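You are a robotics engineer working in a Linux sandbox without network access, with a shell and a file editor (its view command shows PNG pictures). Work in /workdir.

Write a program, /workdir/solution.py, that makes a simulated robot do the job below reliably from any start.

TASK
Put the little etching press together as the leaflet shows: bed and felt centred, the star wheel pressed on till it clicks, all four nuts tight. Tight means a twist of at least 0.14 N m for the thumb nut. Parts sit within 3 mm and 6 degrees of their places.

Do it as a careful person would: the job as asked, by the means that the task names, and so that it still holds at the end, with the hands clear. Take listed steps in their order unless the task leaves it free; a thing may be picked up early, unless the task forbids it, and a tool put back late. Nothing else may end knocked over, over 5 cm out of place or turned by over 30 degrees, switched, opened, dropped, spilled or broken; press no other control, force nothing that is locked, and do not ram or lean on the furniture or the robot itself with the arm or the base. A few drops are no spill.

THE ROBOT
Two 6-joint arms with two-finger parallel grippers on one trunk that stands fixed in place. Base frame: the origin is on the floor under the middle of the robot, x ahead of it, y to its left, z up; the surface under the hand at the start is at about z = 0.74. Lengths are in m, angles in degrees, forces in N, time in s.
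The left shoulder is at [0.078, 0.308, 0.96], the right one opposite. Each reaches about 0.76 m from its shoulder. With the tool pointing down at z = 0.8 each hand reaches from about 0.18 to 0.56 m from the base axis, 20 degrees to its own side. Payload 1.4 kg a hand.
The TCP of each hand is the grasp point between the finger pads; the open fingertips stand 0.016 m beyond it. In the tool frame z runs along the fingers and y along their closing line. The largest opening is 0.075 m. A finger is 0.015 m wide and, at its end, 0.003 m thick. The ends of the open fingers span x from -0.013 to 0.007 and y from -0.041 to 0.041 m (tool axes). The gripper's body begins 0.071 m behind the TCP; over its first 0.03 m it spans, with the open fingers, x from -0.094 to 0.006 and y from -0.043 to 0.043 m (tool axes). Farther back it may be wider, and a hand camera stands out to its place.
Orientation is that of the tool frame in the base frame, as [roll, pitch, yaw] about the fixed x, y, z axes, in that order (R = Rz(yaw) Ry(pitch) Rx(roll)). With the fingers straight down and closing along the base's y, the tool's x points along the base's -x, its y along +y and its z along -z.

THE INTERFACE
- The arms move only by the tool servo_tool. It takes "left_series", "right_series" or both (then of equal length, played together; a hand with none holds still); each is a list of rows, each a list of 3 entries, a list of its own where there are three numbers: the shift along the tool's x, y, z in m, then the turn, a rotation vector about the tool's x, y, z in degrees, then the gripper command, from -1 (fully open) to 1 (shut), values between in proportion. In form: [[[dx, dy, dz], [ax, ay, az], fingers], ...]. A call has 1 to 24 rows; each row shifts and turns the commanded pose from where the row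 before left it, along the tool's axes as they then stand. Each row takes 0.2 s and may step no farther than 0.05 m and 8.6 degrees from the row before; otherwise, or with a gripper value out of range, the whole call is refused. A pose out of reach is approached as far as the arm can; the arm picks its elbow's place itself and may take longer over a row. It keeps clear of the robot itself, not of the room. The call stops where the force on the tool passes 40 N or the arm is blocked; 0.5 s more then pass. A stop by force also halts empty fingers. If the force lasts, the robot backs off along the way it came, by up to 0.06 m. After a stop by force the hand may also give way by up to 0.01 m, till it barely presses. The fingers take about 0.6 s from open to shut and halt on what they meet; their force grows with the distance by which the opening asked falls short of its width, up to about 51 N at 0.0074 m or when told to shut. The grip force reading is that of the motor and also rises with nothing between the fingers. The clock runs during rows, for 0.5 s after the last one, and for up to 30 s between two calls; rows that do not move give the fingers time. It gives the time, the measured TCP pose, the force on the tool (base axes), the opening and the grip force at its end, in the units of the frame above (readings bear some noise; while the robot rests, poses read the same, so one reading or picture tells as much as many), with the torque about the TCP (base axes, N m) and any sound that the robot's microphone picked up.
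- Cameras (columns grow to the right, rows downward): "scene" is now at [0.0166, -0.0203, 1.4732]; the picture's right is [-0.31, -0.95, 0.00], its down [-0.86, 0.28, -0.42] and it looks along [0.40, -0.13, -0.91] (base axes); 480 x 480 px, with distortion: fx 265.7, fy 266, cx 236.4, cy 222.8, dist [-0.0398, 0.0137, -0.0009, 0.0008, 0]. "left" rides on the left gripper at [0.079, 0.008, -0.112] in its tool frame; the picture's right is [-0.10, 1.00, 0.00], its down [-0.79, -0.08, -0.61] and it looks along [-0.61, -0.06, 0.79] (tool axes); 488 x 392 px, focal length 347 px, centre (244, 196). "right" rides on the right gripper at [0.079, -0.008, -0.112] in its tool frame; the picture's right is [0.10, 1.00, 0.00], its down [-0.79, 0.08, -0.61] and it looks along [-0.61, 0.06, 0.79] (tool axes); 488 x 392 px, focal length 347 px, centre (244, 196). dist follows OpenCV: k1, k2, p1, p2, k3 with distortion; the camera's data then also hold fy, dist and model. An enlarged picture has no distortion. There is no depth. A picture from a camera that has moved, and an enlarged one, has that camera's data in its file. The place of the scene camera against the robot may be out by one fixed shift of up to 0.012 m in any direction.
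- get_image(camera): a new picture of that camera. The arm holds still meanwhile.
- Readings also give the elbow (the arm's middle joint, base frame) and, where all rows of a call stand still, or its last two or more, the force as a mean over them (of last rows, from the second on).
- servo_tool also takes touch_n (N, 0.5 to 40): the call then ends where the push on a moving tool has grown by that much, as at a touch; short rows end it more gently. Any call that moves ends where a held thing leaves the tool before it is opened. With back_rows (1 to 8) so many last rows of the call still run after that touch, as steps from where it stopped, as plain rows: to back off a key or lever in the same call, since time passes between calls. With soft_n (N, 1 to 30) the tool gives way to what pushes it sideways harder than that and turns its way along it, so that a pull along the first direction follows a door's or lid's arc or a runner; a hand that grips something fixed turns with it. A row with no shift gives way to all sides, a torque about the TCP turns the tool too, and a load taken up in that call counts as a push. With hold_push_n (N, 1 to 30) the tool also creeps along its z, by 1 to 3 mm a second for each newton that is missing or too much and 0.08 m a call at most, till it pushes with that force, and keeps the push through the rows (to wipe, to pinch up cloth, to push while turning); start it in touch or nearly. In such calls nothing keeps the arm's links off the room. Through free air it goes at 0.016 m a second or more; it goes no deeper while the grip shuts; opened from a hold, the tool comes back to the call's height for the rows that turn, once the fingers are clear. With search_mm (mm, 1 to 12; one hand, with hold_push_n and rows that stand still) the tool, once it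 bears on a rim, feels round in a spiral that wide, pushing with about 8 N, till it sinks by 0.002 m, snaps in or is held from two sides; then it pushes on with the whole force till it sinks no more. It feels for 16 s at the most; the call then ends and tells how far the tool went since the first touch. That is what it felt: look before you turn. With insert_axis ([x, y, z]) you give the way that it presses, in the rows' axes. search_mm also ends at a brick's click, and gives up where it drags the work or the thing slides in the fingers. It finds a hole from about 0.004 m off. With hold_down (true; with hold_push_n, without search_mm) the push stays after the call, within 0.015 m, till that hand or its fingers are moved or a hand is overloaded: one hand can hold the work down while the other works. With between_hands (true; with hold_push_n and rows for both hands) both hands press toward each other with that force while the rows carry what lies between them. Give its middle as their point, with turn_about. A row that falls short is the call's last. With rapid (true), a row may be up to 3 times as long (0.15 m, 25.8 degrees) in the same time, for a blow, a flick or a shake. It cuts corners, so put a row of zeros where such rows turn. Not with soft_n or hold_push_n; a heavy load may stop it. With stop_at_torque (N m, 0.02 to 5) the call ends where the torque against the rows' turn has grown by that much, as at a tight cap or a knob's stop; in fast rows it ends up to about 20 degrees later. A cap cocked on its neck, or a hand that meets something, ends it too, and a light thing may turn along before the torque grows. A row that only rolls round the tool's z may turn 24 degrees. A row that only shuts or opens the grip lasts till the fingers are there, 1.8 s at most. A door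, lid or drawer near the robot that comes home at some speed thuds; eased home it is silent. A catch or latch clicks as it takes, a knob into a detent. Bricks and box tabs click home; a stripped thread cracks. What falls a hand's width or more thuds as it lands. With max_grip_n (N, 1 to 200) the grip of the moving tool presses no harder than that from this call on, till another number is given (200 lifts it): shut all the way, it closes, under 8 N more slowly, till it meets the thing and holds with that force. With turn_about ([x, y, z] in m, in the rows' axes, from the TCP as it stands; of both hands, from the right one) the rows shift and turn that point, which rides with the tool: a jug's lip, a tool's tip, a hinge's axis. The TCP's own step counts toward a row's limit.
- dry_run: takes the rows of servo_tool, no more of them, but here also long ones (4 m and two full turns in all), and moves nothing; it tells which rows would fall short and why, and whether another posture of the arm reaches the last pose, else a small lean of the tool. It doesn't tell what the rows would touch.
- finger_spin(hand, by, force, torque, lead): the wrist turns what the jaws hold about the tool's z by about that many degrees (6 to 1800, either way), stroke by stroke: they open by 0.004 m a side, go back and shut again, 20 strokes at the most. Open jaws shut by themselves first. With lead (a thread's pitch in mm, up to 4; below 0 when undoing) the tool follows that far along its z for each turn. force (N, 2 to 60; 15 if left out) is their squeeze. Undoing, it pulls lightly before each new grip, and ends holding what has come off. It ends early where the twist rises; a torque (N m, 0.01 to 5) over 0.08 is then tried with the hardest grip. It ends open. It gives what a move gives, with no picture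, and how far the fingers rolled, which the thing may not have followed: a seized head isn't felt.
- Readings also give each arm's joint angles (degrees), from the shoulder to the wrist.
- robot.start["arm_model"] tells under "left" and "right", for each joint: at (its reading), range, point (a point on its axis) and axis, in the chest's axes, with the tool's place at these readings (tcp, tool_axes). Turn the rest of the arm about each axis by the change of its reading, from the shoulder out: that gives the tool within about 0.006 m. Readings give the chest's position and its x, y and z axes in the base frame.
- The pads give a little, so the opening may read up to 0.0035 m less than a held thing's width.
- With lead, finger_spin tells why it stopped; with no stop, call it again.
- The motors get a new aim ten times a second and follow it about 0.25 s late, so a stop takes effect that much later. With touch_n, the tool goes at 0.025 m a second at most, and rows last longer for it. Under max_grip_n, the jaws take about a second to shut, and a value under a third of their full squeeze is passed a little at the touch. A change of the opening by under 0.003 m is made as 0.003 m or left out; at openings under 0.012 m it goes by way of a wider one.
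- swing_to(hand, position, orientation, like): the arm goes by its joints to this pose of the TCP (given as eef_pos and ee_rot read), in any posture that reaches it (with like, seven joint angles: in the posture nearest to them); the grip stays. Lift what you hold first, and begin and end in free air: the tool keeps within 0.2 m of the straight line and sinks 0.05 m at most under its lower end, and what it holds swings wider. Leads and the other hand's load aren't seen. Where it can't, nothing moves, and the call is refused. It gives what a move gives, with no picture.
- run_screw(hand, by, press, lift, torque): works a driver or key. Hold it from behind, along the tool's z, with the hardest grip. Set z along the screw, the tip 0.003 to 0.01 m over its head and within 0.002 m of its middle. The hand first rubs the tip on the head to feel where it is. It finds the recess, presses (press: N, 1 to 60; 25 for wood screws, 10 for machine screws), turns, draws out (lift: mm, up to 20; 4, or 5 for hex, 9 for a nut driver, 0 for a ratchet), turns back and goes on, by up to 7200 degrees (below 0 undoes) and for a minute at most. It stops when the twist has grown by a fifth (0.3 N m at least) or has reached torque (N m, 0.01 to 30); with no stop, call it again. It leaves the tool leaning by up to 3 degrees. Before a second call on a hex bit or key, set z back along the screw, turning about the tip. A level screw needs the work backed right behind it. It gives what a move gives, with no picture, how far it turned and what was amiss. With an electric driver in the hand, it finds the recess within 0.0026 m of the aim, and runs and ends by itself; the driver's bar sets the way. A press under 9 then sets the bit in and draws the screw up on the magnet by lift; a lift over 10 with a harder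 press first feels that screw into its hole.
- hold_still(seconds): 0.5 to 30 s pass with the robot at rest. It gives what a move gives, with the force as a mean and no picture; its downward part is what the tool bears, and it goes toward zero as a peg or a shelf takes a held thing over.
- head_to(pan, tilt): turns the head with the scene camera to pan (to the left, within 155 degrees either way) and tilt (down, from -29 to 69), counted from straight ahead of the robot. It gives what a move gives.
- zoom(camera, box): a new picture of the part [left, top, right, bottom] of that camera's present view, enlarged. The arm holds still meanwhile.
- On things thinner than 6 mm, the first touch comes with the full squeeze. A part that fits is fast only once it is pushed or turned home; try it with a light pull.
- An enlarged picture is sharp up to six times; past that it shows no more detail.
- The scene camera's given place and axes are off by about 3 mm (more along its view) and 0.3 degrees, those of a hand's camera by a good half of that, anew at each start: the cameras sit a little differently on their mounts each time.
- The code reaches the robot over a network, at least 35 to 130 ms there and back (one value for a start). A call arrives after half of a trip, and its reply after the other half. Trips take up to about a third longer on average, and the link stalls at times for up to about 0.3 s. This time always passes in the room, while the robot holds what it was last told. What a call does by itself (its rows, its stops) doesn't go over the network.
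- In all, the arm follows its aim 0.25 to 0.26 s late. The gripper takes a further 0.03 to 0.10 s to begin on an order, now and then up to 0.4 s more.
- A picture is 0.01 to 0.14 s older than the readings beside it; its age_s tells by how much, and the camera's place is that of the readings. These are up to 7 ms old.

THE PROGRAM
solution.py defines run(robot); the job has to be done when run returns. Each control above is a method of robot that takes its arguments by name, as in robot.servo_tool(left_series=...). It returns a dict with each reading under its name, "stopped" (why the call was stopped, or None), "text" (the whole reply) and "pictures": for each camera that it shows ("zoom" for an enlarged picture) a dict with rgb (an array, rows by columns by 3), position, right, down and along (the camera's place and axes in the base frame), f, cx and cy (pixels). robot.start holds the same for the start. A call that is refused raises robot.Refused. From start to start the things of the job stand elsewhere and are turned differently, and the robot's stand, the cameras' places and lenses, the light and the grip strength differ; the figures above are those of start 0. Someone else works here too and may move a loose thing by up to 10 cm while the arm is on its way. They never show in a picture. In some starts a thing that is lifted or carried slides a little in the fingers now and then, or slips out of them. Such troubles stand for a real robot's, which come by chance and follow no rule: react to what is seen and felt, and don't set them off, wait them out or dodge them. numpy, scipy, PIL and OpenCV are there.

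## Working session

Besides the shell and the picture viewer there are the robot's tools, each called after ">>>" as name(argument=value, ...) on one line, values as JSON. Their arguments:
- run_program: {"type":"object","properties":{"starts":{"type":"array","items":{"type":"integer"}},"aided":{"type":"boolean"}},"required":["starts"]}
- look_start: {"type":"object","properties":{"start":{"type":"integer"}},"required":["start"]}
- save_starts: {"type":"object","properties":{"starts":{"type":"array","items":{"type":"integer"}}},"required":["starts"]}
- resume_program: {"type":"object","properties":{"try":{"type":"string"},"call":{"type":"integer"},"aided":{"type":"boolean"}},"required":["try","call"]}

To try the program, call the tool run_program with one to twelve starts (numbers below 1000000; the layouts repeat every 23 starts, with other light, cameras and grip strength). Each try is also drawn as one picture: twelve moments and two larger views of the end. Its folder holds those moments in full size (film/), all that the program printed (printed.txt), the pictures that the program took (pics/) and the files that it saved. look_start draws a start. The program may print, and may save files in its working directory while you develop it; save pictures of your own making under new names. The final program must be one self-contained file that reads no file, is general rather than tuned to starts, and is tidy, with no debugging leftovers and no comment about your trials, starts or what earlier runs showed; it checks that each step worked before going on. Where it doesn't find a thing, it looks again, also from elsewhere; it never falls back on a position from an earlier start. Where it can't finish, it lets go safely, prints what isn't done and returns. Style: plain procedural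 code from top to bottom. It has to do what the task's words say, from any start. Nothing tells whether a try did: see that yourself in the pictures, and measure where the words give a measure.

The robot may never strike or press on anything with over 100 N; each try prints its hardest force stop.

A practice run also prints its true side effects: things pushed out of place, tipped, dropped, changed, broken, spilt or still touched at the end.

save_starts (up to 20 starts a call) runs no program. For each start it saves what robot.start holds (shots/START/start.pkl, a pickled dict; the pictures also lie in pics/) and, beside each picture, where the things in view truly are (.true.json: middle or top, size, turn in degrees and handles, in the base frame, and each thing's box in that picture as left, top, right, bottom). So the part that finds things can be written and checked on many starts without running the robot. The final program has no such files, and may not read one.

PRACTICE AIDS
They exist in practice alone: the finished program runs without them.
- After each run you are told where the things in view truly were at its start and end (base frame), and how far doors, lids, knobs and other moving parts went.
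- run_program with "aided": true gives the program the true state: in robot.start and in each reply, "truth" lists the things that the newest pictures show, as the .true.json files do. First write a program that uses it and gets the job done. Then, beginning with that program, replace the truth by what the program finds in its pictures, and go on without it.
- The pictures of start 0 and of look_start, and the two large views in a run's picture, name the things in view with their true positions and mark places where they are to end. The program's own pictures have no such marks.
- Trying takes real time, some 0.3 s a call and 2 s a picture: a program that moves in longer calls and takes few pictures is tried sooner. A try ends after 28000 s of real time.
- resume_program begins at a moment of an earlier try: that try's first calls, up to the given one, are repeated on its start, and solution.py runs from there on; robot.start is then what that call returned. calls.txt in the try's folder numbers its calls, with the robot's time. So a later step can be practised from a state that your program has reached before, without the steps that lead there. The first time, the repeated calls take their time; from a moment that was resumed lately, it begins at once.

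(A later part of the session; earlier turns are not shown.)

```bash
cd /workdir && cat src/72_stance.py src/80_base.py
```

```text
# ---------------------------------------------------------------- choosing where the base stands and where to put things down

def stands_safely(poses, margin):
    return inside_table(apply(poses, np.array([[x, y, 0] for x in (98, -98) for y in (46, -46)]))).min(-1) > margin


def base_room(poses, things, wheel):
    """The clearance of the base at these poses, with its wheel if asked, from the things."""
    room = np.full(len(poses), 20.0)
    for shape, T in things:
        room = np.minimum(room, apart(FOOTPRINTS[wheel], poses, shape, T, 20))
    return room


def stances():
    """Poses for the base on the bare table: for each heading and side, the nearest that is safe and two behind it."""
    centre, fixed = spot(where(world.base)), [(body.shape, body.T) for body in world.boards + world.fixtures]
    found = []
    for yaw in range(0, 360, 15):
        for y in np.arange(-180, 181, 20) + centre[1].round(-1):
            row = shift([[x, y, TABLE + FEET] for x in range(260, 620, 6)]) @ turn(Z, yaw)
            found += list(row[stands_safely(row, 7)][:11:5])
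    found = np.array(found)
    return found[base_room(found, fixed, False) > 8]


def stance_costs(kind, number, poses):
    """The cost of bringing a loose part of a kind to a seat, for each of these poses of the base."""
    options, way = grasps(kind), ways(kind, number)
    best = np.full(len(poses), np.inf)
    for arm in world.arms:
        lying_at = [where(part) for part in parts_of(kind) if part.found and not part.seated]
        takes = [reach_cost(arm, (T @ symmetries(kind))[:, None] @ options.poses, [30 * Z]).min(0) for T in lying_at]
        regrasp = dict(cheek=25, wheel=32, drive=16, top=14).get(kind, 8)
        costs = way.costs + (options.costs + np.mean(np.minimum(takes or [np.zeros(len(options.costs))], regrasp), axis=0))[way.index]
        order = cheapest(costs, len(costs))
        some = order[np.unique((way.tools[order, :3, :3] * 3).round().reshape(-1, 9), axis=0, return_index=True)[1]]
        best = np.minimum(best, (costs[some] + work_cost(arm, kind, poses[:, None], way.tools[some])).min(1))
    if list(SEATS).index(kind) >= list(SEATS).index('wheel'):
        best[base_room(poses, [(body.shape, body.T) for body in world.boards + world.fixtures], True) < 6] = np.inf
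    return best.clip(max=200) + (45 - inside_table(spot(poses, spot(SEATS[kind][number]))).clip(max=45)) / 20


def mounted():
    return [part for part in world.parts if part.seated]


def open_seats(kind):
    return [number for number in range(len(SEATS[kind])) if number not in [part.number for part in parts_of(kind) if part.seated]]


@functools.cache
def handles():
    """The grasps on the posts of the bare base: their poses, widths, costs and corners (0 to 3)."""
    options, B = grasps('base'), shift((TABLE + FEET) * Z)
    steep = np.flatnonzero((options.poses[:, 2, 2] < -0.45) & (options.costs < 1))
    poses = (symmetries('base')[:, None] @ options.poses[steep]).reshape(-1, 4, 4)
    widths, costs = np.tile(options.widths[steep], 2), np.tile(options.costs[steep], 2)
    costs = costs + room_cost(B @ poses, widths, [(SHAPES['base'], B)], [15 * Z, 35 * Z, 70 * Z])
    good = costs < 8
    return Record(poses=poses[good], widths=widths[good], costs=costs[good], corners=(poses[good, :2, 3] > 0) @ [2, 1])


def yaw_of(T):
    return np.arctan2(T[..., 1, 0], T[..., 0, 0]) / RAD


def carry_costs(poses):
    """For each two of these poses of the base, the cost of carrying it between them by two opposite posts."""
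    options = handles()
    left, right = (reach_cost(arm, poses[:, None] @ options.poses, [25 * Z]) + options.costs for arm in world.arms)

    def at_both(costs):
        return np.array([np.maximum(costs, row).min(1, initial=np.inf) for row in costs])

    reach = np.min([at_both(left[:, options.corners == k]) + at_both(right[:, options.corners == 3 - k]) for k in range(4)], axis=0)
    turned = np.abs((yaw_of(poses)[:, None] - yaw_of(poses) + 180) % 360 - 180)
    return np.where(turned < 106, 14 + reach / 2 + turned / 40 + norm(spot(poses)[:, None] - spot(poses)) / 100, np.inf)


def job_costs(poses):
    """The cost of the whole job for each of these poses of the base."""
    return sum(stance_costs(kind, number, poses) for kind in SEATS for number in range(len(SEATS[kind])))


def better_stances(places, costs, gain):
    """Poses to carry the base to next, on its way to the best of the places; none unless that gains so much."""
    here = flat(where(world.base))[None]
    poses, costs = np.concatenate([here, places]), np.r_[job_costs(here), costs]
    hops = carry_costs(poses)
    hops[0], hops[:, 0] = hops[0].clip(max=45), np.inf
    to_go = (shortest_path(hops) + costs).min(1)
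    better = cheapest(hops[0] + to_go, 12)
    return poses[better[to_go[better] < to_go[0]]] if to_go[0] + gain < costs[0] else []


# Small parts are turned upright in stages; let go with these tilts and spins, they still fall upright.
TILTS = dict(nut=[(28, 15)], block=[(15, 0), (12, 90)], bridge=[(46, 0)])


def fallen(part, poses):
    """The poses in which a part comes to rest when it is let go at these."""
    tilt = swing(poses[..., :3, 2] * np.sign(poses[..., 2:3, 2]), Z)
    tilt *= norm(tilt)[..., None] < 55
    return grounded(part.shape, nudge(poses, np.concatenate([0 * tilt, tilt], axis=-1)))


def free_places(part, shunned):
    """Poses in which a part can be put down on open, level ground, clear of the shunned shapes too."""
    things = [(body.shape, where(body)) for body in world.parts + world.fixtures if body is not part and body.found]
    things += shunned + world.racks
    spots = np.array(list(itertools.product(range(240, 600, 12), range(-620, 621, 12), [TABLE + BOARD + 3])), float)
    reach = np.min([norm((spots - SHOULDER * [1, side, 1])[:, :2]) for side in SIGNS], axis=0)
    spots = spots[(reach > 230) & (reach < 500) & (inside_table(spots) > 40)]
    room = np.min([gap(shape, apply(inverse(T), spots), 90) for shape, T in things], axis=0)
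    ways_to_lie = RESTS[part.kind] + TILTS[part.kind] if part.kind in TILTS else [(0, 0)]
    turns = np.concatenate([turn(Z, np.arange(0, 360, 30)) @ turn(X, tilt) @ turn(Z, spin) for tilt, spin in ways_to_lie])
    turns = turns @ shift(-(part.shape.low + part.shape.high) / 2)
    found, spacing = [], np.full(len(spots), np.inf)
    for i in np.argsort(-room.clip(max=70) - inside_table(spots).clip(max=70) / 3):
        if room[i] > 30 and spacing[i] > 40 and len(found) < 40:
            poses = grounded(part.shape, shift(spots[i]) @ turns)
            rim = apply(poses, part.shape.corners * 1.1 + 4 * np.sign(part.shape.corners))
            level = (np.ptp(ground(rim), axis=1) == 0) & (inside_table(rim).min(1) > 15)
            if level.any():
                poses = poses[level]
                found.append(poses[np.min([apart(part.shape, poses, shape, T, 20) for shape, T in things], axis=0) > 16])
                spacing = np.minimum(spacing, norm(spots - spots[i]))
    return np.concatenate(found + [np.zeros((0, 4, 4))])


def lying_costs(arm, kind, places, index):
    """The costs of reaching the grasps with these indices on a part at each of the places."""
    options, rows = grasps(kind), []
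    holds = symmetries(kind)[:, None] @ options.poses[index]
    for some in np.array_split(places, len(places) * holds.size // 2000000 + 1):
        tools = some[:, None, None] @ holds
        steep = tools[..., 2, 2] < -0.25
        costs = np.full(steep.shape, np.inf)
        costs[steep] = ground_cost(tools[steep], np.broadcast_to(options.widths[index], steep.shape)[steep])
        costs[costs < np.inf] += reach_cost(arm, tools[costs < np.inf], [30 * Z])
        rows.append(costs.min(1))
    return np.concatenate(rows)


def onward_costs(part, places, B):
    """The cost of getting a part that is let go at each of the places to a seat, with the base at B."""
    lies = fallen(part, places)
    best = 40 + angle_between(lies[:, :3, 2], Z) / 5 * (part.kind not in ROLLERS)
    for arm in world.arms:
        costs = np.min([seat_costs(arm, part.kind, number, B) for number in open_seats(part.kind)], axis=0)
        depths = grasps(part.kind).depths
        index = np.concatenate([cheapest(np.where(depths == depth, costs, np.inf), 12) for depth in np.unique(depths)])
        if len(index):
            best = np.minimum(best, (costs[index] + lying_costs(arm, part.kind, lies, index)).min(1))
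    return best + 3 * (angle_between(lies[:, :3, 2], places[:, :3, 2]) > 5)


def place_plan(arm, part, hold, width, places, onward):
    """The best of the places to put down a part that is held so (with a cost); or None."""
    poses = (places[:, None] @ symmetries(part.kind)).reshape(-1, 4, 4)
    costs = np.repeat(onward, len(poses) // len(places)) + reach_cost(arm, poses @ hold, [30 * Z])
    tools = shift(2 * Z) @ poses @ hold
    near = cheapest(costs + ground_cost(tools, width), 60)
    total = costs[near] + room_cost(tools[near], np.full(len(near), width), obstacles(arm, [part]), [30 * Z])
    for i in cheapest(total, 1):
        return Record(T=poses[near[i]], cost=total[i])


def detour_picks(part, places, onward):
    """The ways to take a part to one of the places, the best first.

    Where the part would lie on its side or head, the onward cost is lowered to that of turning it further from there.
    """
    options, T = grasps(part.kind), where(part)
    near = np.min([reach_cost(arm, (T @ symmetries(part.kind))[:, None] @ options.poses).min(0) for arm in world.arms], axis=0)
    index = cheapest(np.minimum(near, 30) + options.costs, 8000 // len(symmetries(part.kind)))
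    chance = world.dice.random(len(places))
    awkward = places[:, 2, 2] < 0.5
    some = np.r_[cheapest(np.where(awkward, np.inf, onward + 8 * chance), 200), cheapest(np.where(awkward, chance, np.inf), 150)]
    tables = np.array([lying_costs(arm, part.kind, places[some], index) for arm in world.arms])
    for _ in range(3):
        after = (tables + onward[some, None]).min(1) + options.costs[index]
        further = 12 + (tables + after[:, None]).min((0, 2))
        onward[some] = np.where(awkward[some], np.minimum(onward[some], further), onward[some])
    costs = np.full((2, len(options.costs)), np.inf)
    costs[:, index] = after
    return sorted([pick for arm, row in zip(world.arms, costs) for pick in picks(arm, part, T, row)], key=lambda pick: pick.cost)


# ---------------------------------------------------------------- moving the base

CARRY_HEIGHT = 24

# The soft arms set the base down about so much nearer to the robot than they are told to.
SAG_INWARD = 7


def flat(T):
    """The pose of the base on the table that is nearest to T."""
    return shift([*spot(T)[:2], TABLE + FEET]) @ turn(Z, yaw_of(T))


def straight_path(goal):
    here = flat(where(world.base))
    step = between(here, goal)
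    return nudge(here, step * np.linspace(0, 1, int(max(norm(step[:3]) / 8, abs(step[5]) / 3)) + 3)[:, None])


def blockers(poses, wheel=False):
    """The loose parts that lie in the way of the base, with its wheel if asked, at any of these poses."""
    return [part for part in loose_parts() if base_room(poses, [(part.shape, where(part))], wheel).min() < 8]


def post_picks(arm, corner, path):
    """The best ways for an arm to hold a post all along a path of the base."""
    options, found = handles(), []
    some = np.flatnonzero(options.corners == corner)
    tools = path[:, None] @ options.poses[some]
    costs = options.costs[some] + reach_cost(arm, tools, [(CARRY_HEIGHT + 8) * Z]).max(0)
    things = obstacles(arm, [world.base])
    for i in cheapest(costs, 12):
        hold, width = options.poses[some[i]], options.widths[some[i]]
        passes = np.concatenate([tools[[0, -1], i], lifted(tools[:, i], CARRY_HEIGHT)])
        if clearance(gripper_shape(round(width + 10)), passes, things).min() > 8:
            found.append(Record(arm=arm, hold=hold, square=hold, width=width, span=width, cost=costs[i]))
    return found


def hands_apart(left, right, path):
    """The least distance between the two arms while they carry the base along a path."""
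    room = 30.0
    for B in path[[0, len(path) // 2, -1]]:
        first, second = ([(gripper_shape(round(pick.width + 10)), B @ pick.hold)] + limbs(pick.arm, solve(pick.arm, B @ pick.hold))
                         for pick in (left, right))
        room = min([room] + [clearance(shape, T[None], second, 30)[0] for shape, T in first])
    return room


def carry_picks(path):
    """The grasps with which both hands carry the base along a path; or None."""
    pairs = [(left, right) for corner in range(4) for left, right in
             itertools.product(post_picks(world.arms[0], corner, path), post_picks(world.arms[1], 3 - corner, path))]
    for left, right in sorted(pairs, key=lambda pair: pair[0].cost + pair[1].cost)[:40]:
        if hands_apart(left, right, path) > 25:
            return [left, right]


def together(arms, holds, path, loaded=True):
    """Move the hands that hold the base along a path of it; unless they are to stay loaded, they end up slack."""
    aims, fade = [], np.linspace(1, 0, len(path))[1:, None]
    for arm, hold in zip(arms, holds):
        tools = nudge(path[1:] @ hold, fade * between(path[0] @ hold, arm.tool))
        lead = between(forward(arm, arm.read), arm.aim) * (1 + 0 * fade if loaded else fade)
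        poses = nudge(aims_for(arm, solve(arm, tools)), lead)
        aims.append((arm, np.concatenate([poses, poses[-1:]])))
    return servo(aims)


def find_base(arm):
    """Look where the base has got to on the table."""
    base, expected = world.base, flat(where(world.base))
    restart(base, expected, six((6, 0.3), (0.05, 4)))
    base.found = True
    if not look(arm.camera, [base]) or base.last.score < 0.66:
        for arm in world.arms:
            park(arm)
        base.found = False
        search(surroundings(shift([50 * X + 50 * Y, -50 * X - 50 * Y]) @ expected), [base])
        if not base.found:
            raise Trouble('the base is not where it was left')
        base.T = nearest_twin('base', base.T, expected)
    look(world.scene, [base])


def haul(picks, path):
    """Carry the base along a path with two hands, or pull it with one."""
    arms = [pick.arm for pick in picks]
    try:
        if all(grip(world.base, pick) for pick in picks):
            holds = [inverse(path[0]) @ arm.tool for arm in arms]
            high = lifted(path, CARRY_HEIGHT if len(arms) == 2 else 8)
            together(arms, holds, nudge(path[0], between(path[0], high[0]) * np.linspace(0, 1, 8)[:, None]))
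            together(arms, holds, high[[0] * 5])
            if not together(arms, holds, high):
                together(arms, holds, high[[-1] * 4])
            there = flat(arms[0].tool @ inverse(holds[0]))
            if norm(between(there, path[-1])[:2]) < 15:
                there = path[-1]
            together(arms, holds, nudge(there, between(path[0], high[0]) * np.linspace(1, 0.15, 12)[:, None]), False)
    finally:
        holding = [arm for arm in arms if arm.load]
        for arm in holding:
            let_go(arm, None)
        for arm in holding:
            withdraw(arm)
    find_base(arms[-1])


def pull_nearer():
    """Pull the base some way by one post, to where both hands can take it; False if there is no such way."""
    here, options = flat(where(world.base)), []
    fixed = [(body.shape, body.T) for body in world.boards + world.fixtures]
    for corner, length in itertools.product(range(4), (50, 90)):
        path = straight_path(here @ shift(length * unit([(corner // 2 - 0.5) * 168, (corner % 2 - 0.5) * 73, 0])))
        gain = spot(here)[0] - spot(path[-1])[0]
        if gain > 10 and stands_safely(path[-1], 10) and base_room(path[2:], fixed, False).min() > 6:
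            cost = min(carry_costs(path[-1:])[0, 0], 60) - gain / 20
            options += [(cost + pick.cost, pick, path) for arm in world.arms for pick in post_picks(arm, corner, path)]
    if options:
        _, pick, path = min(options, key=lambda option: option[0])
        clear_and_haul([pick], path, path[2:])
    return bool(options)


def clear_and_haul(picks, path, swept):
    """Move the base along a path, unless a part that lies where it sweeps has to be set aside first."""
    for part in blockers(swept):
        return get_at(part, [(FOOTPRINTS[1], T) for T in path], path[-1])
    world.hauls += len(picks) > 1
    haul(picks, path)


def move_base(goals):
    """Move the base to the first of these poses that it can be carried to, or else nearer; False if it stays."""
    for goal in goals:
        path = straight_path(shift(SAG_INWARD * X) @ goal)
        picks = carry_picks(path)
        if picks:
            clear_and_haul(picks, path, np.concatenate([lifted(path, CARRY_HEIGHT - 4), path[-1:]]))
            return True
    return pull_nearer()


def place_base():
    """Bring the base to where the arms can best work on it."""
    places = stances()
    costs = job_costs(places)
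    for _ in range(10):
        find_missing()
        goals = better_stances(places, costs, 5 * world.hauls ** 2)
        if not len(goals) or not move_base(goals):
            return
```

```bash
cd /workdir && cat S.sh L.sh; ./S.sh 040 49 | cut -c1-170 | head -150
```

```text
#!/bin/bash
# compact story of a run
grep -E "^\[" runs/$1_start$2/printed.txt | grep -vE "^\S+ \S+    (slide|see)|\] (measure|arrive|checkpoint|line_up|stroke|together|press |register|END)|stops so far|STOP servo_tool stopped in row [0-9]+ \(\w+ hand\): (touch|the torque)|${3:-XXXX}" | sed -E 's/\[\x27.*\x27\]$//; s/array//; s/servo_tool //; s/ +/ /g' | cut -c1-${W:-130}
#!/bin/bash
# L.sh run start [pattern-to-drop]
grep -vE "^\S+ \S+    (slide|see)|^  |^Traceback|^<run_path>|${3:-XXXX}" runs/$1_start$2/printed.txt | cut -c1-${W:-165}
[28 t57] [[92.55 92.55]
[28 t57] better_stances [] 
[42 t119] grip cheek left True cost 2.6 open 32.3 hold [ 23. 7. 109. 104. 104. -38.] lean 40 
[55 t139] enter True side 0 miss [ -0.9 -0.8 -126.7 -0.4 -0.2 -0.1] 
[59 t146] lower True drop 0.0 miss [-0.3 -0.3 -0.1 -0. -0.3 -0.2] 
[63 t150] release 0 [('cheek', ([-0.8, 2. , -0. , 1.4, -0. , 0.7]))] 
[72 t166] grip cheek left True cost 2.6 open 32.3 hold [-23. 7. 109. 104. 104. -38.] lean 39 
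[86 t189] enter True side 0 miss [ 0.3 0.7 -127.4 -0.1 0.1 -0.2] 
[93 t201] lower True drop 0.0 miss [ 0.7 0. 0.4 -0.2 -0. -0.1] 
[98 t206] release 1 [('cheek', ([1. , 1.8, 0.6, 0.2, 0.1, 0.8]))] 
[108 t223] grip guide left True cost 15.2 open 12.9 hold [ 0. 9. 12. 104. 104. -38.] lean 40 
[120 t246] creep None [-0.9 0.4 -1.8 -0.1 0. -0.2] F [ 4.2 -3.4 -0.2] 
[122 t246] enter True side 1 miss [-0.5 -0.5 -0.3 0.2 0. 0.1] 
[125 t248] lower True drop 0.0 miss [-0.5 -0.6 -0.7 -0.5 0. 0.1] 
[129 t252] release 0 [('guide', ([-0.6, 0.3, -0.5, 0.7, 0. , -0.1]))] 
[133 t262] grip guide left False cost 7.1 open 25.2 hold [ 0. -1. 15. 127. 127. -0.] lean 1 
[144 t277] grip guide left True cost 4.3 open 12.9 hold [ 0. 9. 12. 127. 127. -0.] lean 2 
[156 t296] creep None [ 1.8 0.9 -1.7 0.5 -0.3 -0.2] F [ 3.9 -0.5 0. ] 
[158 t296] enter True side 1 miss [ 0.7 -0.8 -0.1 0.2 0. 0.6] 
[161 t298] lower True drop 0.0 miss [ 0.6 -0.6 -0.3 -0.2 0. 0.3] 
[166 t303] release 1 [('guide', ([ 0.7, 0.3, 0.2, 0.2, 0. , -0.2]))] 
[176 t322] grip drive left True cost 19.9 open 29.2 hold [ -2. -5. 11. -114. 110. 10.] lean 23 
[187 t341] creep None [ 1. 1.3 0.7 -0.1 -0.1 0.1] F [ 5.8 -1.3 -3.9] 
[189 t341] enter True side 1 miss [ -0.2 1.3 -68.6 0.3 0. 0.2] 
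[196 t346] lower True drop 38.0 miss [ -0.4 -0.5 -39.4 -0.4 0. 0.1] 
[200 t350] release 0 [('drive', ([ 0.1, 0.5, -0.2, 0. , 0. , 0.4]))] 
[212 t377] grip wheel right True cost 11.4 open 20.4 hold [ -2. -2. 36. -144. -60. -53.] lean 39 
[227 t406] enter True side 0 miss [-0.6 1.6 1.6 0.7 0. -0.2] 
[230 t407] lower True drop 0.0 miss [-0.5 1.3 1.1 1.1 0. -0.3] 
[245 t436] hold_down True F [-5.45 4.93 19.13] 
[252 t444] TEXT heard: snap
[264 t465] release 0 [('wheel', ([ 0.1, 0.7, 0.7, -0.1, 0. , -0.3]))] 
[264 t465] set_aside False bed [ 645. -159. 763. 1. 1. 88.] 
[276 t490] draw_nearer True bed [ 634. -156. 764. 0. 5. 102.] 
[280 t499] follow_base False [511. 102. 744. -0. 0. -76.] 
[280 t499] set_aside False bed [ 639. -161. 758. -0. 0. 100.] 
[292 t520] draw_nearer True bed [ 625. -155. 755. -0. 1. 86.] 
[297 t528] follow_base False [511. 102. 744. -0. 0. -76.] 
[297 t528] set_aside False bed [ 625. -159. 758. -0. 0. 88.] 
[297 t528] draw_nearer False bed [ 625. -159. 758. -0. 0. 88.] 
[297 t528] set_aside False bed [ 625. -159. 758. -0. 0. 88.] 
[297 t528] set_aside False felt [ 562. -186. 761. -0. 0. 88.] 
[297 t528] draw_nearer False felt [ 562. -186. 761. -0. 0. 88.] 
[297 t528] set_aside False felt [ 562. -186. 761. -0. 0. 88.] 
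[307 t552] grip top right True cost 7.9 open 29.6 hold [ 0. 2. 8. 127. 127. -0.] lean 0 
[316 t567] put_down [ 480. -476. 755. 0. 0. 30.] 
[316 t567] set_aside True top [ 477. -476. 755. -1. -0. 31.] 
[316 t567] set_aside False bed [ 624. -159. 758. -0. 0. 87.] 
[316 t567] draw_nearer False bed [ 624. -159. 758. -0. 0. 87.] 
[316 t567] set_aside False bed [ 624. -159. 758. -0. 0. 87.] 
[316 t567] set_aside False felt [ 561. -186. 761. -0. 0. 88.] 
[316 t567] draw_nearer False felt [ 561. -186. 761. -0. 0. 88.] 
[316 t567] set_aside False felt [ 561. -186. 761. -0. 0. 88.] 
[328 t587] draw_nearer True bed [ 611. -151. 756. -1. -0. 73.] 
[333 t595] follow_base False [511. 102. 744. -0. 0. -76.] 
[333 t595] set_aside False bed [ 614. -155. 758. -0. -0. 77.] 
[333 t595] draw_nearer False bed [ 614. -155. 758. -0. -0. 77.] 
[344 t619] grip bed right True cost 54.6 open 55.4 hold [-91. 0. 15. 179. -0. 16.] lean 10 
[354 t635] put_down [ 396. -392. 745. 0. 0. 90.] 
[354 t635] set_aside True bed [ 394. -393. 745. 0. 2. 90.] 
[354 t635] set_aside False bed [ 394. -393. 745. 0. 2. 90.] 
[354 t635] draw_nearer False bed [ 394. -393. 745. 0. 2. 90.] 
[365 t654] grip bed right True cost 48.5 open 55.4 hold [ 1. 0. 15. 0. 180. 0.] lean 1 
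[375 t668] put_down [ 480. -332. 745. 0. 0. 0.] 
[375 t668] set_aside True bed [ 480. -332. 745. -1. 0. -0.] 
[375 t668] set_aside False bed [ 480. -332. 745. -1. 0. -0.] 
[375 t668] draw_nearer False bed [ 480. -332. 745. -1. 0. -0.] 
[386 t685] grip bed right True cost 50.1 open 55.4 hold [ 1. 0. 15. 0. 180. 0.] lean 1 
[396 t696] put_down [ 492. -332. 745. 0. 0. 0.] 
[396 t696] set_aside True bed [ 490. -333. 745. -1. 0. 0.] 
[396 t696] set_aside False bed [ 490. -333. 745. -1. 0. 0.] 
[396 t696] draw_nearer False bed [ 490. -333. 745. -1. 0. 0.] 
[405 t708] grip bed right True cost 50.0 open 55.4 hold [ 1. 0. 15. 0. 180. 0.] lean 1 
[415 t720] put_down [ 480. -332. 745. 0. 0. 0.] 
[415 t720] set_aside True bed [ 482. -332. 745. -1. 0. 0.] 
[415 t720] set_aside False bed [ 482. -332. 745. -1. 0. 0.] 
[415 t720] draw_nearer False bed [ 482. -332. 745. -1. 0. 0.] 
[426 t736] grip bed right True cost 50.1 open 55.4 hold [ 1. 0. 15. 0. 180. 0.] lean 1 
[436 t747] put_down [ 480. -332. 745. 0. 0. 0.] 
[436 t747] set_aside True bed [ 484. -333. 745. -1. 0. -0.] 
[436 t747] set_aside False bed [ 484. -333. 745. -1. 0. -0.] 
[436 t747] draw_nearer False bed [ 484. -333. 745. -1. 0. -0.] 
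[445 t758] grip bed right True cost 50.0 open 55.4 hold [ 1. 0. 15. 0. 180. 0.] lean 1 
[455 t770] put_down [ 480. -332. 745. 0. 0. 0.] 
[455 t770] set_aside True bed [ 479. -333. 745. -1. 0. -0.] 
[455 t770] TROUBLE no headway with the bed 
[456 t776] set_aside False bed [ 479. -333. 745. -1. 0. -0.] 
[456 t776] draw_nearer False bed [ 479. -333. 745. -1. 0. -0.] 
[465 t792] grip bed right True cost 50.3 open 55.4 hold [ 1. 0. 15. 0. 180. 0.] lean 1 
[475 t803] put_down [ 480. -332. 745. 0. 0. 0.] 
[475 t803] set_aside True bed [ 481. -332. 745. -1. 0. 0.] 
[475 t803] set_aside False bed [ 481. -332. 745. -1. 0. 0.] 
[475 t803] draw_nearer False bed [ 481. -332. 745. -1. 0. 0.] 
[486 t819] grip bed right True cost 50.0 open 55.4 hold [ 1. 0. 15. 0. 180. 0.] lean 1 
[496 t830] put_down [ 480. -332. 745. 0. 0. 0.] 
[496 t830] set_aside True bed [ 480. -333. 745. -1. 1. -0.] 
[496 t830] set_aside False bed [ 480. -333. 745. -1. 1. -0.] 
[496 t830] draw_nearer False bed [ 480. -333. 745. -1. 1. -0.] 
[505 t842] grip bed right True cost 49.4 open 55.4 hold [ 1. 0. 15. 0. 180. 0.] lean 1 
[515 t853] put_down [ 480. -332. 745. 0. 0. 0.] 
[515 t853] set_aside True bed [ 480. -333. 745. -1. 0. 0.] 
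[515 t853] set_aside False bed [ 480. -333. 745. -1. 0. 0.] 
[515 t853] draw_nearer False bed [ 480. -333. 745. -1. 0. 0.] 
[525 t866] grip bed right True cost 50.0 open 55.4 hold [ 1. 0. 15. 0. 180. 0.] lean 1 
[535 t877] put_down [ 480. -332. 745. 0. 0. 0.] 
[535 t877] set_aside True bed [ 480. -333. 745. -1. 0. 0.] 
[535 t877] set_aside False bed [ 480. -333. 745. -1. 0. 0.] 
[535 t877] draw_nearer False bed [ 480. -333. 745. -1. 0. 0.] 
[544 t888] grip bed right True cost 50.0 open 55.4 hold [ 1. 0. 15. 0. 180. 0.] lean 1 
[554 t900] put_down [ 480. -332. 745. 0. 0. 0.] 
[554 t900] set_aside True bed [ 480. -332. 745. -1. 0. -0.] 
[554 t900] set_aside False bed [ 480. -332. 745. -1. 0. -0.] 
[554 t900] draw_nearer False bed [ 480. -332. 745. -1. 0. -0.] 
[563 t911] grip bed right True cost 50.2 open 55.4 hold [ 1. 0. 15. 0. 180. 0.] lean 1 
[573 t923] put_down [ 492. -332. 745. 0. 0. 0.] 
[573 t923] set_aside True bed [ 495. -333. 745. -1. 0. 0.] 
[573 t923] set_aside False bed [ 495. -333. 745. -1. 0. 0.] 
[573 t923] draw_nearer False bed [ 495. -333. 745. -1. 0. 0.] 
[584 t939] grip bed right True cost 49.8 open 55.4 hold [ 1. 0. 15. 0. 180. 0.] lean 1 
[594 t949] put_down [ 492. -332. 745. 0. 0. 0.] 
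[594 t949] set_aside True bed [ 493. -333. 745. -1. 0. 0.] 
[594 t949] set_aside False bed [ 493. -333. 745. -1. 0. 0.] 
[594 t949] draw_nearer False bed [ 493. -333. 745. -1. 0. 0.] 
[603 t961] grip bed right True cost 49.9 open 55.4 hold [ 1. 0. 15. 0. 180. 0.] lean 1 
[613 t972] put_down [ 492. -332. 745. 0. 0. 0.] 
[613 t972] set_aside True bed [ 492. -332. 745. -1. 0. 0.] 
[613 t972] set_aside False bed [ 492. -332. 745. -1. 0. 0.] 
[613 t972] draw_nearer False bed [ 492. -332. 745. -1. 0. 0.] 
[622 t984] grip bed right True cost 50.1 open 55.4 hold [ 1. 0. 15. 0. 180. 0.] lean 1 
[632 t995] put_down [ 480. -344. 745. 0. 0. 0.] 
[632 t995] set_aside True bed [ 479. -345. 745. -1. 0. 0.] 
[632 t995] set_aside False bed [ 479. -345. 745. -1. 0. 0.] 
[632 t995] draw_nearer False bed [ 479. -345. 745. -1. 0. 0.] 
[643 t1012] grip bed right True cost 50.0 open 55.4 hold [ 1. 0. 15. 0. 180. 0.] lean 1 
[648 t1017] STOP stopped in row 4 (right hand): the held thing left the tool
[648 t1017] TROUBLE the bed slipped out of the right hand 
[653 t1023] follow_base False [510. 102. 744. -0. 0. -76.] 
[653 t1023] set_aside False bed [ 490. -335. 745. -0. -0. 1.] 
[653 t1023] draw_nearer False bed [ 490. -335. 745. -0. -0. 1.] 
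[662 t1040] grip bed right True cost 49.7 open 55.4 hold [ 1. -0. 15. 0. 180. 0.] lean 1 
[672 t1052] put_down [ 480. -332. 745. 0. 0. 0.] 
[672 t1052] set_aside True bed [ 481. -332. 745. -1. 0. -0.] 
[672 t1052] set_aside False bed [ 481. -332. 745. -1. 0. -0.] 
[672 t1052] draw_nearer False bed [ 481. -332. 745. -1. 0. -0.] 
[681 t1063] grip bed right True cost 50.0 open 55.4 hold [ 1. 0. 15. 0. 180. 0.] lean 1 
[691 t1074] put_down [ 492. -332. 745. 0. 0. 0.] 
[691 t1074] set_aside True bed [ 492. -332. 745. -1. 0. -0.] 
[691 t1074] set_aside False bed [ 492. -332. 745. -1. 0. -0.] 
[691 t1074] draw_nearer False bed [ 492. -332. 745. -1. 0. -0.] 
[700 t1086] grip bed right True cost 49.8 open 55.4 hold [ 1. 0. 15. 0. 180. 0.] lean 1 
```

View /workdir/runs/040_start49/film.png

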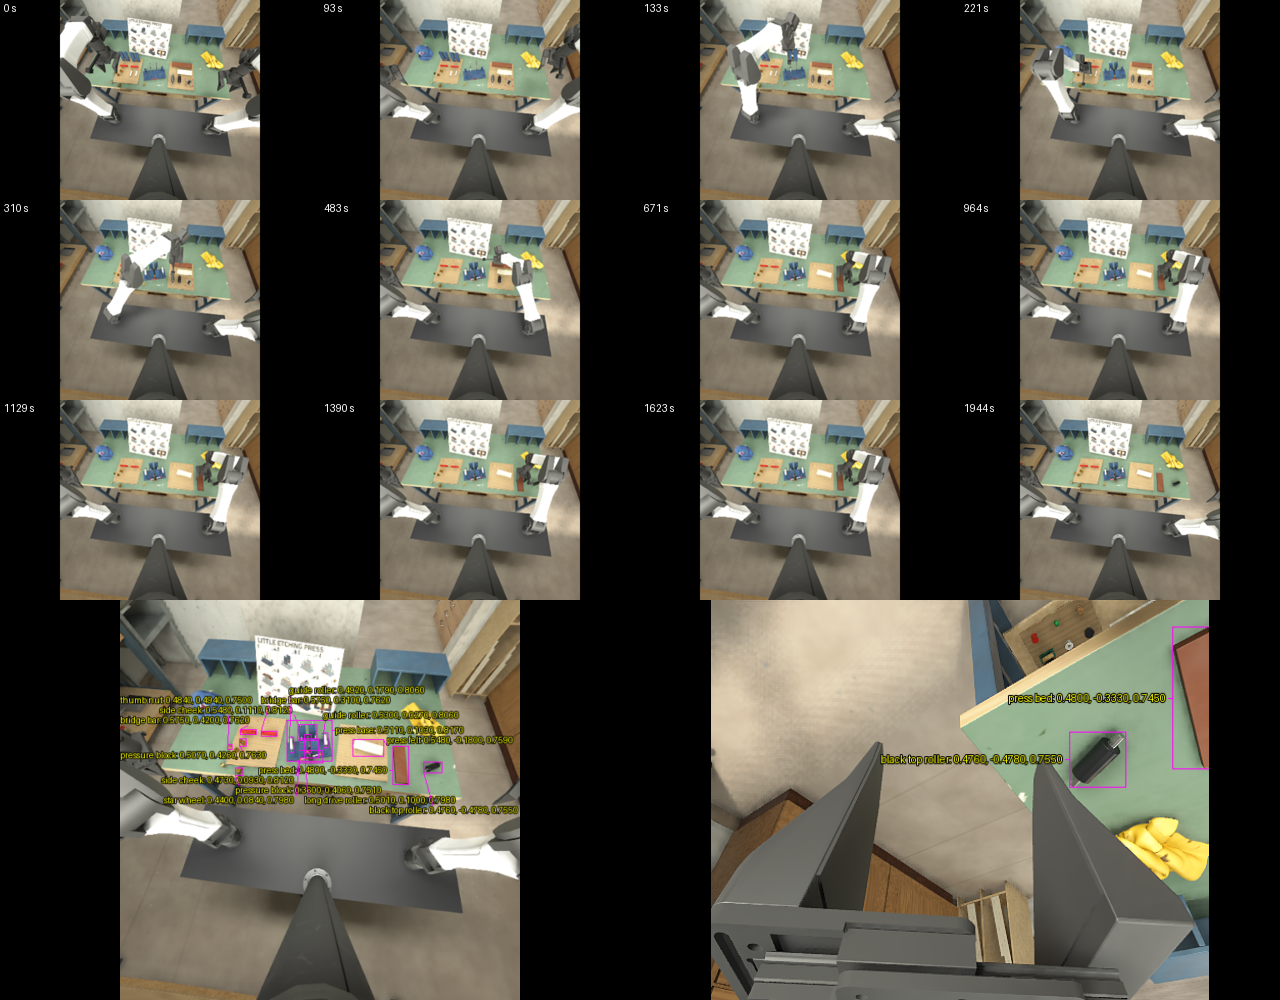

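```bash
cd /workdir && ./S.sh 040 65 | cut -c1-170 | head -90
```

```text
[34 t55] [[76.12 76.12]
[34 t55] better_stances [([ 428., 130., -105.]), array([ 428., 110., -105.])] 
[47 t116] grip nut left True cost 6.0 open 22.2 hold [ 0. 1. 16. -143. -110. -0.] lean 0 
[58 t136] put_down [444. 604. 747. 0. 0. 60.] 
[58 t136] set_aside True nut [443. 605. 747. 1. -0. 60.] cpu5
[58 t136] better_stances [([ 428., 130., -105.]), array([ 428., 110., -105.])] 
[68 t157] grip base left True cost 4.1 open 9.7 hold [-77. -35. 56. 179. -0. 16.] lean 10 
[79 t180] grip base right True cost 5.3 open 9.7 hold [ 85. 35. 53. -169. -0. 62.] lean 40 
[92 t200] haul miss [ 7.8 -3.4 -0.1 -0. -0. 0.1] 
[92 t200] better_stances [] 
[103 t226] grip cheek left True cost 2.6 open 32.4 hold [-23. 7. 109. 104. 104. -38.] lean 41 
[115 t244] enter True side 0 miss [ -0.9 -1.2 -127.9 -0.2 0.3 0.2] 
[119 t250] lower True drop 0.0 miss [ 0.2 -1.2 0.4 -0.2 0.1 0.1] 
[123 t254] release 0 [('cheek', ([-0.2, -0.8, -0.9, -0.4, -0.1, 0. ]))] 
[133 t276] grip cheek left True cost 2.6 open 32.4 hold [-23. 7. 109. 104. 104. -38.] lean 40 
[146 t297] enter True side 0 miss [ 0.4 -0.1 -126.6 -0.1 0.1 -0.1] 
[150 t304] lower True drop 0.0 miss [ 0.8 -1.8 0.1 -0.2 -0.1 0.1] 
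[154 t307] release 1 [('cheek', ([ 0.5, -0.1, -0.5, -0. , 0. , 0.1]))] 
[163 t323] grip guide left True cost 3.1 open 12.9 hold [ 0. 9. 12. 127. 127. -0.] lean 1 
[178 t350] creep None [ 0.1 0.5 -1.7 0.5 -0.3 -0.3] F [-4.6 1.7 -0.2] 
[180 t350] enter True side -1 miss [-0.4 -0.4 -0.8 1. 0. -0.1] 
[183 t352] lower True drop 0.0 miss [-0. -0.4 1.5 -0.4 0. -0. ] 
[188 t357] release 0 [('guide', ([-0.7, 0.6, 0.1, -0.3, 0. , 0.1]))] 
[198 t375] grip guide left True cost 7.1 open 12.1 hold [ 0. -1. 15. 127. 127. -0.] lean 1 
[210 t393] creep None [ 0.4 -0.8 -0.7 0.3 -0.3 -0.4] F [ 4.1 -1. -1.7] 
[212 t393] enter True side 1 miss [ 0.5 1.2 -0.5 0.7 0. -0.5] 
[215 t395] lower True drop 0.0 miss [ 0.3 1.2 0.5 -0.2 0. -0.3] 
[220 t399] release 1 [('guide', ([ 0.6, 1.4, 0.2, 0.2, 0. , -0.1]))] 
[232 t426] grip drive right True cost 18.8 open 29.3 hold [ 0. -11. 12. -122. 122. 11.] lean 11 
[244 t447] creep None [ 1.5 -2.8 -1. -0.4 -0.4 -0.4] F [ 5.6 4.1 -3.2] 
[246 t447] enter True side 1 miss [ 0.3 0.6 -69.1 0.6 0. -0.4] 
[253 t453] lower True drop 30.0 miss [ 0.4 0.6 -30.3 0.2 0. -0.6] cpu4
[259 t460] release 0 [('drive', ([-1.1, 2.3, -0.1, 0.6, 0. , -3.3]))] 
[270 t483] grip wheel right True cost 24.2 open 20.3 hold [ -9. -9. 36. -47. 113. 27.] lean 60 
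[284 t509] enter False side 0 miss [ 1.1 8.8 0.1 1.2 0. -0.2] 
[286 t509] lower False drop 0.0 miss [ 1.2 15. 1.4 1.1 0. -0.5] 
[302 t540] enter False side 0 miss [ 4.2 12.3 3.4 2.3 0. -1. ] 
[305 t558] TEXT the right tool went since the first touch: [0.003, -0.0011, -0.0054]
[305 t558] push_in None (8,) F [-9.26 4.44 -1.66] T [ 0.07 0.14 -0.02] miss [ 5.1 8.6 12.4 6.6 0. -2.9] 
[308 t561] follow_load wheel [ 27. 0. 21. 39. -94. -33.] 
[310 t580] TEXT the right tool went since the first touch: [0.0046, -0.0046, -0.0086]
[310 t580] push_in None (8,) F [-9.78 5.16 -3.51] T [ 0.01 0.08 -0.02] miss [ 3. 6.9 11.1 -17.2 0. 5.1] 
[312 t582] follow_load wheel [ 27. 0. 12. 33. -78. -37.] 
[313 t582] lower False drop 0.0 miss [ 6.1 11. -12.2 -15.6 0. 7.1] cpu6
[315 t588] STOP stopped in row 7 (right hand): the held thing left the tool
[315 t588] TEXT heard: thud
[315 t588] TROUBLE the wheel slipped out of the right hand 
[321 t599] follow_base True [391. 120. 747. 0. 0. -85.] cpu4
[337 t599] follow_base False [391. 120. 747. 0. 0. -85.] 
[353 t663] grip wheel left False cost 21.1 open 28.1 hold [ 8. 8. 29. 111. 46. -93.] lean 36 
[359 t672] follow_base False [391. 121. 747. 0. 0. -85.] 
[375 t672] follow_base False [391. 121. 747. 0. 0. -85.] 
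[383 t704] grip wheel left False cost 21.6 open 28.1 hold [ 8. 8. 29. 111. 46. -93.] lean 43 
[389 t712] follow_base False [391. 121. 747. 0. 0. -85.] 
[405 t712] follow_base False [391. 121. 747. -0. 0. -85.] 
[410 t738] set_aside False wheel [ 703. 363. 780. 66. -124. -20.] 
[410 t738] draw_nearer False wheel [ 703. 363. 780. 66. -124. -20.] 
[410 t738] EXCEPTION
[414 t738] follow_base False [391. 121. 747. -0. 0. -85.] 
[430 t738] follow_base False [391. 121. 747. -0. 0. -85.] 
[539 t1157] TROUBLE a wheel is not to be found 
[543 t1157] follow_base False [390. 121. 747. -0. 0. -85.] 
[559 t1157] follow_base False [390. 121. 747. -0. 0. -85.] 
[564 t1184] set_aside False wheel [ 719. 367. 778. 55. -127. -16.] 
[564 t1184] draw_nearer False wheel [ 719. 367. 778. 55. -127. -16.] 
[564 t1184] EXCEPTION
[568 t1184] follow_base False [390. 121. 747. -0. 0. -85.] 
[584 t1184] follow_base False [390. 121. 747. -0. 0. -85.] 
[592 t1226] set_aside False wheel [ 677. 345. 791. 31. -124. -25.] 
[602 t1245] grip bridge left True cost 13.9 open 14.8 hold [ 1. 0. 14. 180. 0. 0.] lean 1 
[613 t1262] put_down [540. 196. 745. -0. -0. -90.] 
[613 t1262] set_aside True bridge [539. 195. 745. -1. -0. -90.] 
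[613 t1262] set_aside False wheel [ 677. 345. 791. 31. -124. -25.] 
[613 t1262] draw_nearer False wheel [ 677. 345. 791. 31. -124. -25.] 
[613 t1262] EXCEPTION
[619 t1270] follow_base False [390. 121. 747. -0. 0. -85.] 
[635 t1270] follow_base False [390. 121. 747. -0. 0. -85.] 
[640 t1298] set_aside False wheel [ 715. 351. 782. 34. -141. -38.] 
[640 t1298] draw_nearer False wheel [ 715. 351. 782. 34. -141. -38.] 
[640 t1298] EXCEPTION
[640 t1298] cpu 236 rss 608
```

```bash
cd /workdir && ./S.sh 040 62 "enter|creep|lower" | cut -c1-150 | head -70; echo; ./S.sh 040 37 "enter|creep|lower" | cut -c1-150 | head -70
```

```text
[29 t51] [[22.4 22.4 ]
[29 t51] better_stances [([512., 30., 30.]), array([512., 50., 15.])] 
[42 t113] grip base left True cost 4.7 open 10.1 hold [-84. -35. 62. 0. 150. -0.] lean 30 
[52 t128] haul miss [ 3.7 -4.2 -0.2 0. -0. -2. ] 
[52 t128] better_stances [] 
[62 t147] grip cheek left True cost 4.1 open 32.3 hold [-23. 8. 107. 98. 98. -45.] lean 52 
[85 t180] release 0 [('cheek', ([-0.9, 0.7, -0. , 0.2, -0. , 0.3]))] 
[94 t194] grip cheek left True cost 14.4 open 32.1 hold [-23. 11. 114. 98. 98. -45.] lean 52 
[116 t224] release 1 [('cheek', ([-1.2, 0.8, -0.4, 0.2, 0.3, -0.5]))] 
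[116 t224] set_aside False guide [555. 179. 756. -1. -0. 89.] 
[127 t247] grip bridge left True cost 26.1 open 15.0 hold [ -1. 3. 14. 0. 178. -25.] lean 16 
[130 t252] STOP stopped in row 6 (left hand): the held thing left the tool
[130 t252] TROUBLE the bridge slipped out of the left hand 
[134 t259] follow_base False [506. 29. 744. -0. 0. 9.] 
[134 t259] set_aside False guide [555. 179. 756. -1. -0. 89.] 
[144 t280] grip nut left True cost 8.6 open 22.6 hold [ -0. -0. 16. -69. 166. 0.] lean 1 
[155 t297] put_down [ 504. 520. 747. -0. -0. -120.] 
[155 t297] set_aside True nut [ 505. 519. 747. 0. 1. -120.] cpu4
[155 t297] set_aside False guide [555. 179. 756. -1. -0. 89.] 
[165 t317] grip guide left True cost 19.9 open 12.7 hold [ 0. 3. 12. 122. 122. -11.] lean 9 
[175 t330] put_down [492. 436. 747. 0. 0. 180.] 
[175 t330] set_aside True guide [ 492. 437. 747. 0. -2. -180.] 
[175 t330] set_aside False guide [555. 179. 756. -1. -0. 89.] 
[175 t330] set_aside False bridge [653. 243. 758. -0. -0. 94.] 
[186 t353] draw_nearer True bridge [641. 236. 754. 2. 1. 138.] 
[190 t361] follow_base False [506. 28. 744. -0. 0. 9.] 
[190 t361] set_aside False guide [555. 179. 756. -1. -0. 89.] 
[194 t372] grip nut left False cost 9.4 open 29.1 hold [ 1. 1. 16. 65. -158. 6.] lean 20 
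[194 t372] set_aside True nut [435. 225. 749. -1. -21. 11.] cpu4
[194 t372] set_aside False guide [555. 179. 756. -1. -0. 89.] 
[203 t388] grip nut left True cost 9.0 open 22.6 hold [ 1. 1. 16. 65. -158. 6.] lean 16 
[213 t403] put_down [456. 592. 747. 0. 0. 90.] 
[213 t403] set_aside True nut [455. 591. 747. 1. -0. 90.] cpu4
[222 t416] grip guide left True cost 23.1 open 12.5 hold [ 0. 28. 12. 104. 104. -38.] lean 40 
[244 t445] release 0 [('guide', ([-1. , -0.3, 0.2, -0.5, 0. , 0. ]))] 
[257 t468] grip guide left True cost 9.1 open 12.3 hold [ 0. 2. 15. 122. 122. -11.] lean 9 
[281 t497] release 1 [('guide', ([ 0.3, -0.7, -0.3, -1.8, 0. , -0.2]))] 
[293 t526] grip drive right True cost 17.6 open 29.3 hold [ 0. -11. 12. -122. 122. 11.] lean 11 
[325 t566] release 0 [('drive', ([0.3, 1.1, 0.3, 1.5, 0. , 1. ]))] 
[335 t586] grip wheel right True cost 7.8 open 20.3 hold [ 5. 5. 31. 144. 60. -53.] lean 41 
[370 t636] hold_down True F [-7.24 2.79 19.99] 
[375 t642] TEXT heard: snap
[386 t660] release 0 [('wheel', ([-0.5, 0.7, -1.8, -0.1, 0. , -0.1]))] 
[386 t660] set_aside False bed [ 706. -267. 761. -0. -0. 88.] 
[397 t678] draw_nearer True bed [ 689. -267. 763. -0. 3. 102.] 
[401 t686] follow_base False [506. 30. 744. 0. 0. 9.] 
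[401 t686] set_aside False bed [ 698. -271. 758. -0. 0. 100.] 
[413 t706] draw_nearer True bed [ 679. -271. 762. 2. 1. 86.] 
[417 t714] follow_base False [506. 30. 744. 0. 0. 8.] 
[417 t714] set_aside False bed [ 686. -271. 758. -0. -0. 88.] 
[417 t714] draw_nearer False bed [ 686. -271. 758. -0. -0. 88.] 
[417 t714] set_aside False bed [ 686. -271. 758. -0. -0. 88.] 
[417 t714] set_aside False felt [ 623. -295. 759. -0. 0. 88.] 
[417 t714] draw_nearer False felt [ 623. -295. 759. -0. 0. 88.] 
[417 t714] set_aside False felt [ 623. -295. 759. -0. 0. 88.] 
[427 t734] grip top right True cost 6.2 open 29.3 hold [ 0. 3. 12. 122. 122. -11.] lean 11 
[437 t747] put_down [ 492. -548. 755. 0. 0. 0.] 
[437 t747] set_aside True top [ 492. -548. 755. -2. 0. -0.] 
[437 t747] set_aside False bed [ 686. -271. 758. -0. -0. 88.] 
[437 t747] draw_nearer False bed [ 686. -271. 758. -0. -0. 88.] 
[437 t747] set_aside False bed [ 686. -271. 758. -0. -0. 88.] 
[437 t747] set_aside False felt [ 623. -296. 759. -0. 0. 88.] 
[437 t747] draw_nearer False felt [ 623. -296. 759. -0. 0. 88.] 
[437 t747] set_aside False felt [ 623. -296. 759. -0. 0. 88.] 
[448 t767] draw_nearer True bed [ 667. -266. 756. -2. -2. 63.] 
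[452 t774] follow_base False [505. 30. 745. 0. 0. 8.] 
[452 t774] set_aside False bed [ 676. -266. 758. 3. 2. 66.] 
[452 t774] draw_nearer False bed [ 676. -266. 758. 3. 2. 66.] 
[452 t774] set_aside False bed [ 676. -266. 758. 3. 2. 66.] 
[463 t793] grip felt right False cost 40.5 open 65.0 hold [-69. 0. 16. 0. 150. -0.] lean 32 

[29 t64] [[63.89 63.89]
[29 t64] better_stances [([ 422., -40., -105.]), array([ 422., -60., -105.])] 
[38 t108] grip nut right True cost 6.6 open 22.4 hold [ -0. 1. 16. 110. 143. -0.] lean 1 
[49 t127] put_down [ 456. -500. 747. 0. 0. 60.] 
[49 t127] set_aside True nut [ 455. -500. 747. -0. 0. 60.] cpu5
[49 t127] better_stances [([ 422., -40., -105.]), array([ 422., -60., -105.])] 
[61 t157] grip base left True cost 6.3 open 17.9 hold [-78. -47. 51. -98. 98. 45.] lean 50 
[71 t176] grip base right True cost 4.7 open 9.9 hold [ 84. 35. 62. -174. -0. 47.] lean 30 
[84 t197] haul miss [12.2 1.8 -0. 0. -0. -0.6] 
[84 t197] better_stances [] 
[96 t224] grip cheek left True cost 2.6 open 32.3 hold [ 23. 7. 109. 104. 104. -38.] lean 39 
[117 t254] release 0 [('cheek', ([-0.8, 0.6, -0.5, 0.5, -0.1, 0.5]))] 
[126 t270] grip cheek left True cost 2.6 open 32.3 hold [ 23. 7. 109. 104. 104. -38.] lean 40 
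[127 t273] STOP stopped in row 7 (left hand): the held thing left the tool
[127 t273] TROUBLE the cheek slipped out of the left hand 
[128 t274] STOP stopped in row 4 (left hand): the held thing left the tool
[132 t282] follow_base False [ 417. -41. 744. -0. 0. -104.] 
[144 t308] grip cheek left True cost 2.6 open 32.3 hold [ 23. 7. 109. 104. 104. -38.] lean 41 
[164 t336] release 1 [('cheek', ([-0.5, -0.4, -0.5, -0.1, -0.3, 0.3]))] 
[173 t351] grip guide left True cost 11.9 open 12.9 hold [ 0. 7. 13. 110. 110. -30.] lean 29 
[201 t396] release 0 [('guide', ([-0.4, -0.7, -1.8, -3.3, 0. , 0.1]))] 
[205 t405] grip guide left False cost 8.5 open 25.1 hold [ 0. 2. 15. 122. 122. -11.] lean 10 
[215 t417] grip guide left True cost 7.9 open 12.9 hold [ 0. -1. 15. 127. 127. -0.] lean 2 
[237 t442] release 1 [('guide', ([ 0.8, 0.2, 0.1, 0.2, 0. , -0.7]))] 
[249 t468] grip drive right True cost 17.4 open 29.6 hold [ 0. -11. 12. -122. 122. 11.] lean 11 
[277 t505] release 0 [('drive', ([ 0.1, -0.8, 0.2, 0.7, 0. , 0.1]))] 
[288 t529] grip wheel right True cost 33.1 open 20.1 hold [ -9. 9. 36. 47. 113. -27.] lean 61 
[292 t542] TEXT right hand out of reach, approached as far as the arm can: row 24 (row 24: the arm would meet the robot's body; sh
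[322 t587] hold_down True F [ 0.5 4.82 17.54] 
[328 t594] TEXT heard: snap
[339 t614] release 0 [('wheel', ([ 0.1, 0.3, 0.2, -0.1, 0. , -0.1]))] 
[339 t614] set_aside False bed [ 647. -301. 762. -1. -0. 92.] 
[352 t639] draw_nearer True bed [ 629. -306. 761. -1. -4. 106.] 
[356 t647] follow_base False [ 416. -39. 745. -0. 0. -104.] 
[356 t647] set_aside False bed [ 637. -306. 758. -1. -0. 103.] 
[366 t665] draw_nearer True bed [ 623. -306. 759. -1. -0. 87.] 
[370 t672] follow_base False [ 416. -38. 745. -0. 0. -104.] 
[370 t672] set_aside False bed [ 626. -306. 758. -0. -0. 91.] 
[370 t672] draw_nearer False bed [ 626. -306. 758. -0. -0. 91.] 
[370 t672] set_aside False bed [ 626. -306. 758. -0. -0. 91.] 
[370 t672] set_aside False felt [ 566. -335. 759. -1. 1. 92.] 
[370 t672] draw_nearer False felt [ 566. -335. 759. -1. 1. 92.] 
[370 t672] set_aside False felt [ 566. -335. 759. -1. 1. 92.] 
[379 t692] grip top right True cost 3.7 open 29.3 hold [ 0. 2. 8. 127. 127. -0.] lean 2 
[389 t707] put_down [ 396. -548. 755. 0. 0. 30.] 
[389 t707] set_aside True top [ 394. -547. 755. -1. -0. 30.] 
[389 t707] set_aside False bed [ 626. -306. 758. -0. -0. 91.] 
[389 t707] draw_nearer False bed [ 626. -306. 758. -0. -0. 91.] 
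[389 t707] set_aside False bed [ 626. -306. 758. -0. -0. 91.] 
[389 t707] set_aside False felt [ 566. -335. 759. -1. 1. 92.] 
[389 t707] draw_nearer False felt [ 566. -335. 759. -1. 1. 92.] 
[389 t707] set_aside False felt [ 566. -335. 759. -1. 1. 92.] 
[399 t728] grip nut right True cost 6.6 open 22.4 hold [ -0. 1. 16. 110. 143. -0.] lean 0 
[409 t740] put_down [ 456. -464. 747. 0. 0. 0.] 
[409 t740] set_aside True nut [ 456. -463. 747. -0. 0. -0.] cpu4
[409 t740] set_aside False bed [ 625. -306. 758. -0. -0. 91.] 
[409 t740] draw_nearer False bed [ 625. -306. 758. -0. -0. 91.] 
[409 t740] set_aside False bed [ 625. -306. 758. -0. -0. 91.] 
[409 t740] set_aside False felt [ 566. -335. 759. -1. 1. 92.] 
[409 t740] draw_nearer False felt [ 566. -335. 759. -1. 1. 92.] 
[409 t740] set_aside False felt [ 566. -335. 759. -1. 1. 92.] 
[418 t760] grip nut right True cost 6.6 open 22.4 hold [ -0. -0. 16. -69. 166. 0.] lean 0 
[427 t770] put_down [ 456. -464. 747. 0. 0. 0.] 
[427 t770] set_aside True nut [ 457. -465. 747. -0. 0. -0.] cpu4
[427 t770] set_aside False bed [ 625. -306. 758. -0. -0. 91.] 
[427 t770] draw_nearer False bed [ 625. -306. 758. -0. -0. 91.] 
[427 t770] set_aside False bed [ 625. -306. 758. -0. -0. 91.] 
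[427 t770] set_aside False felt [ 566. -335. 759. -1. 1. 92.] 
[427 t770] draw_nearer False felt [ 566. -335. 759. -1. 1. 92.] 
[427 t770] set_aside False felt [ 566. -335. 759. -1. 1. 92.] 
```

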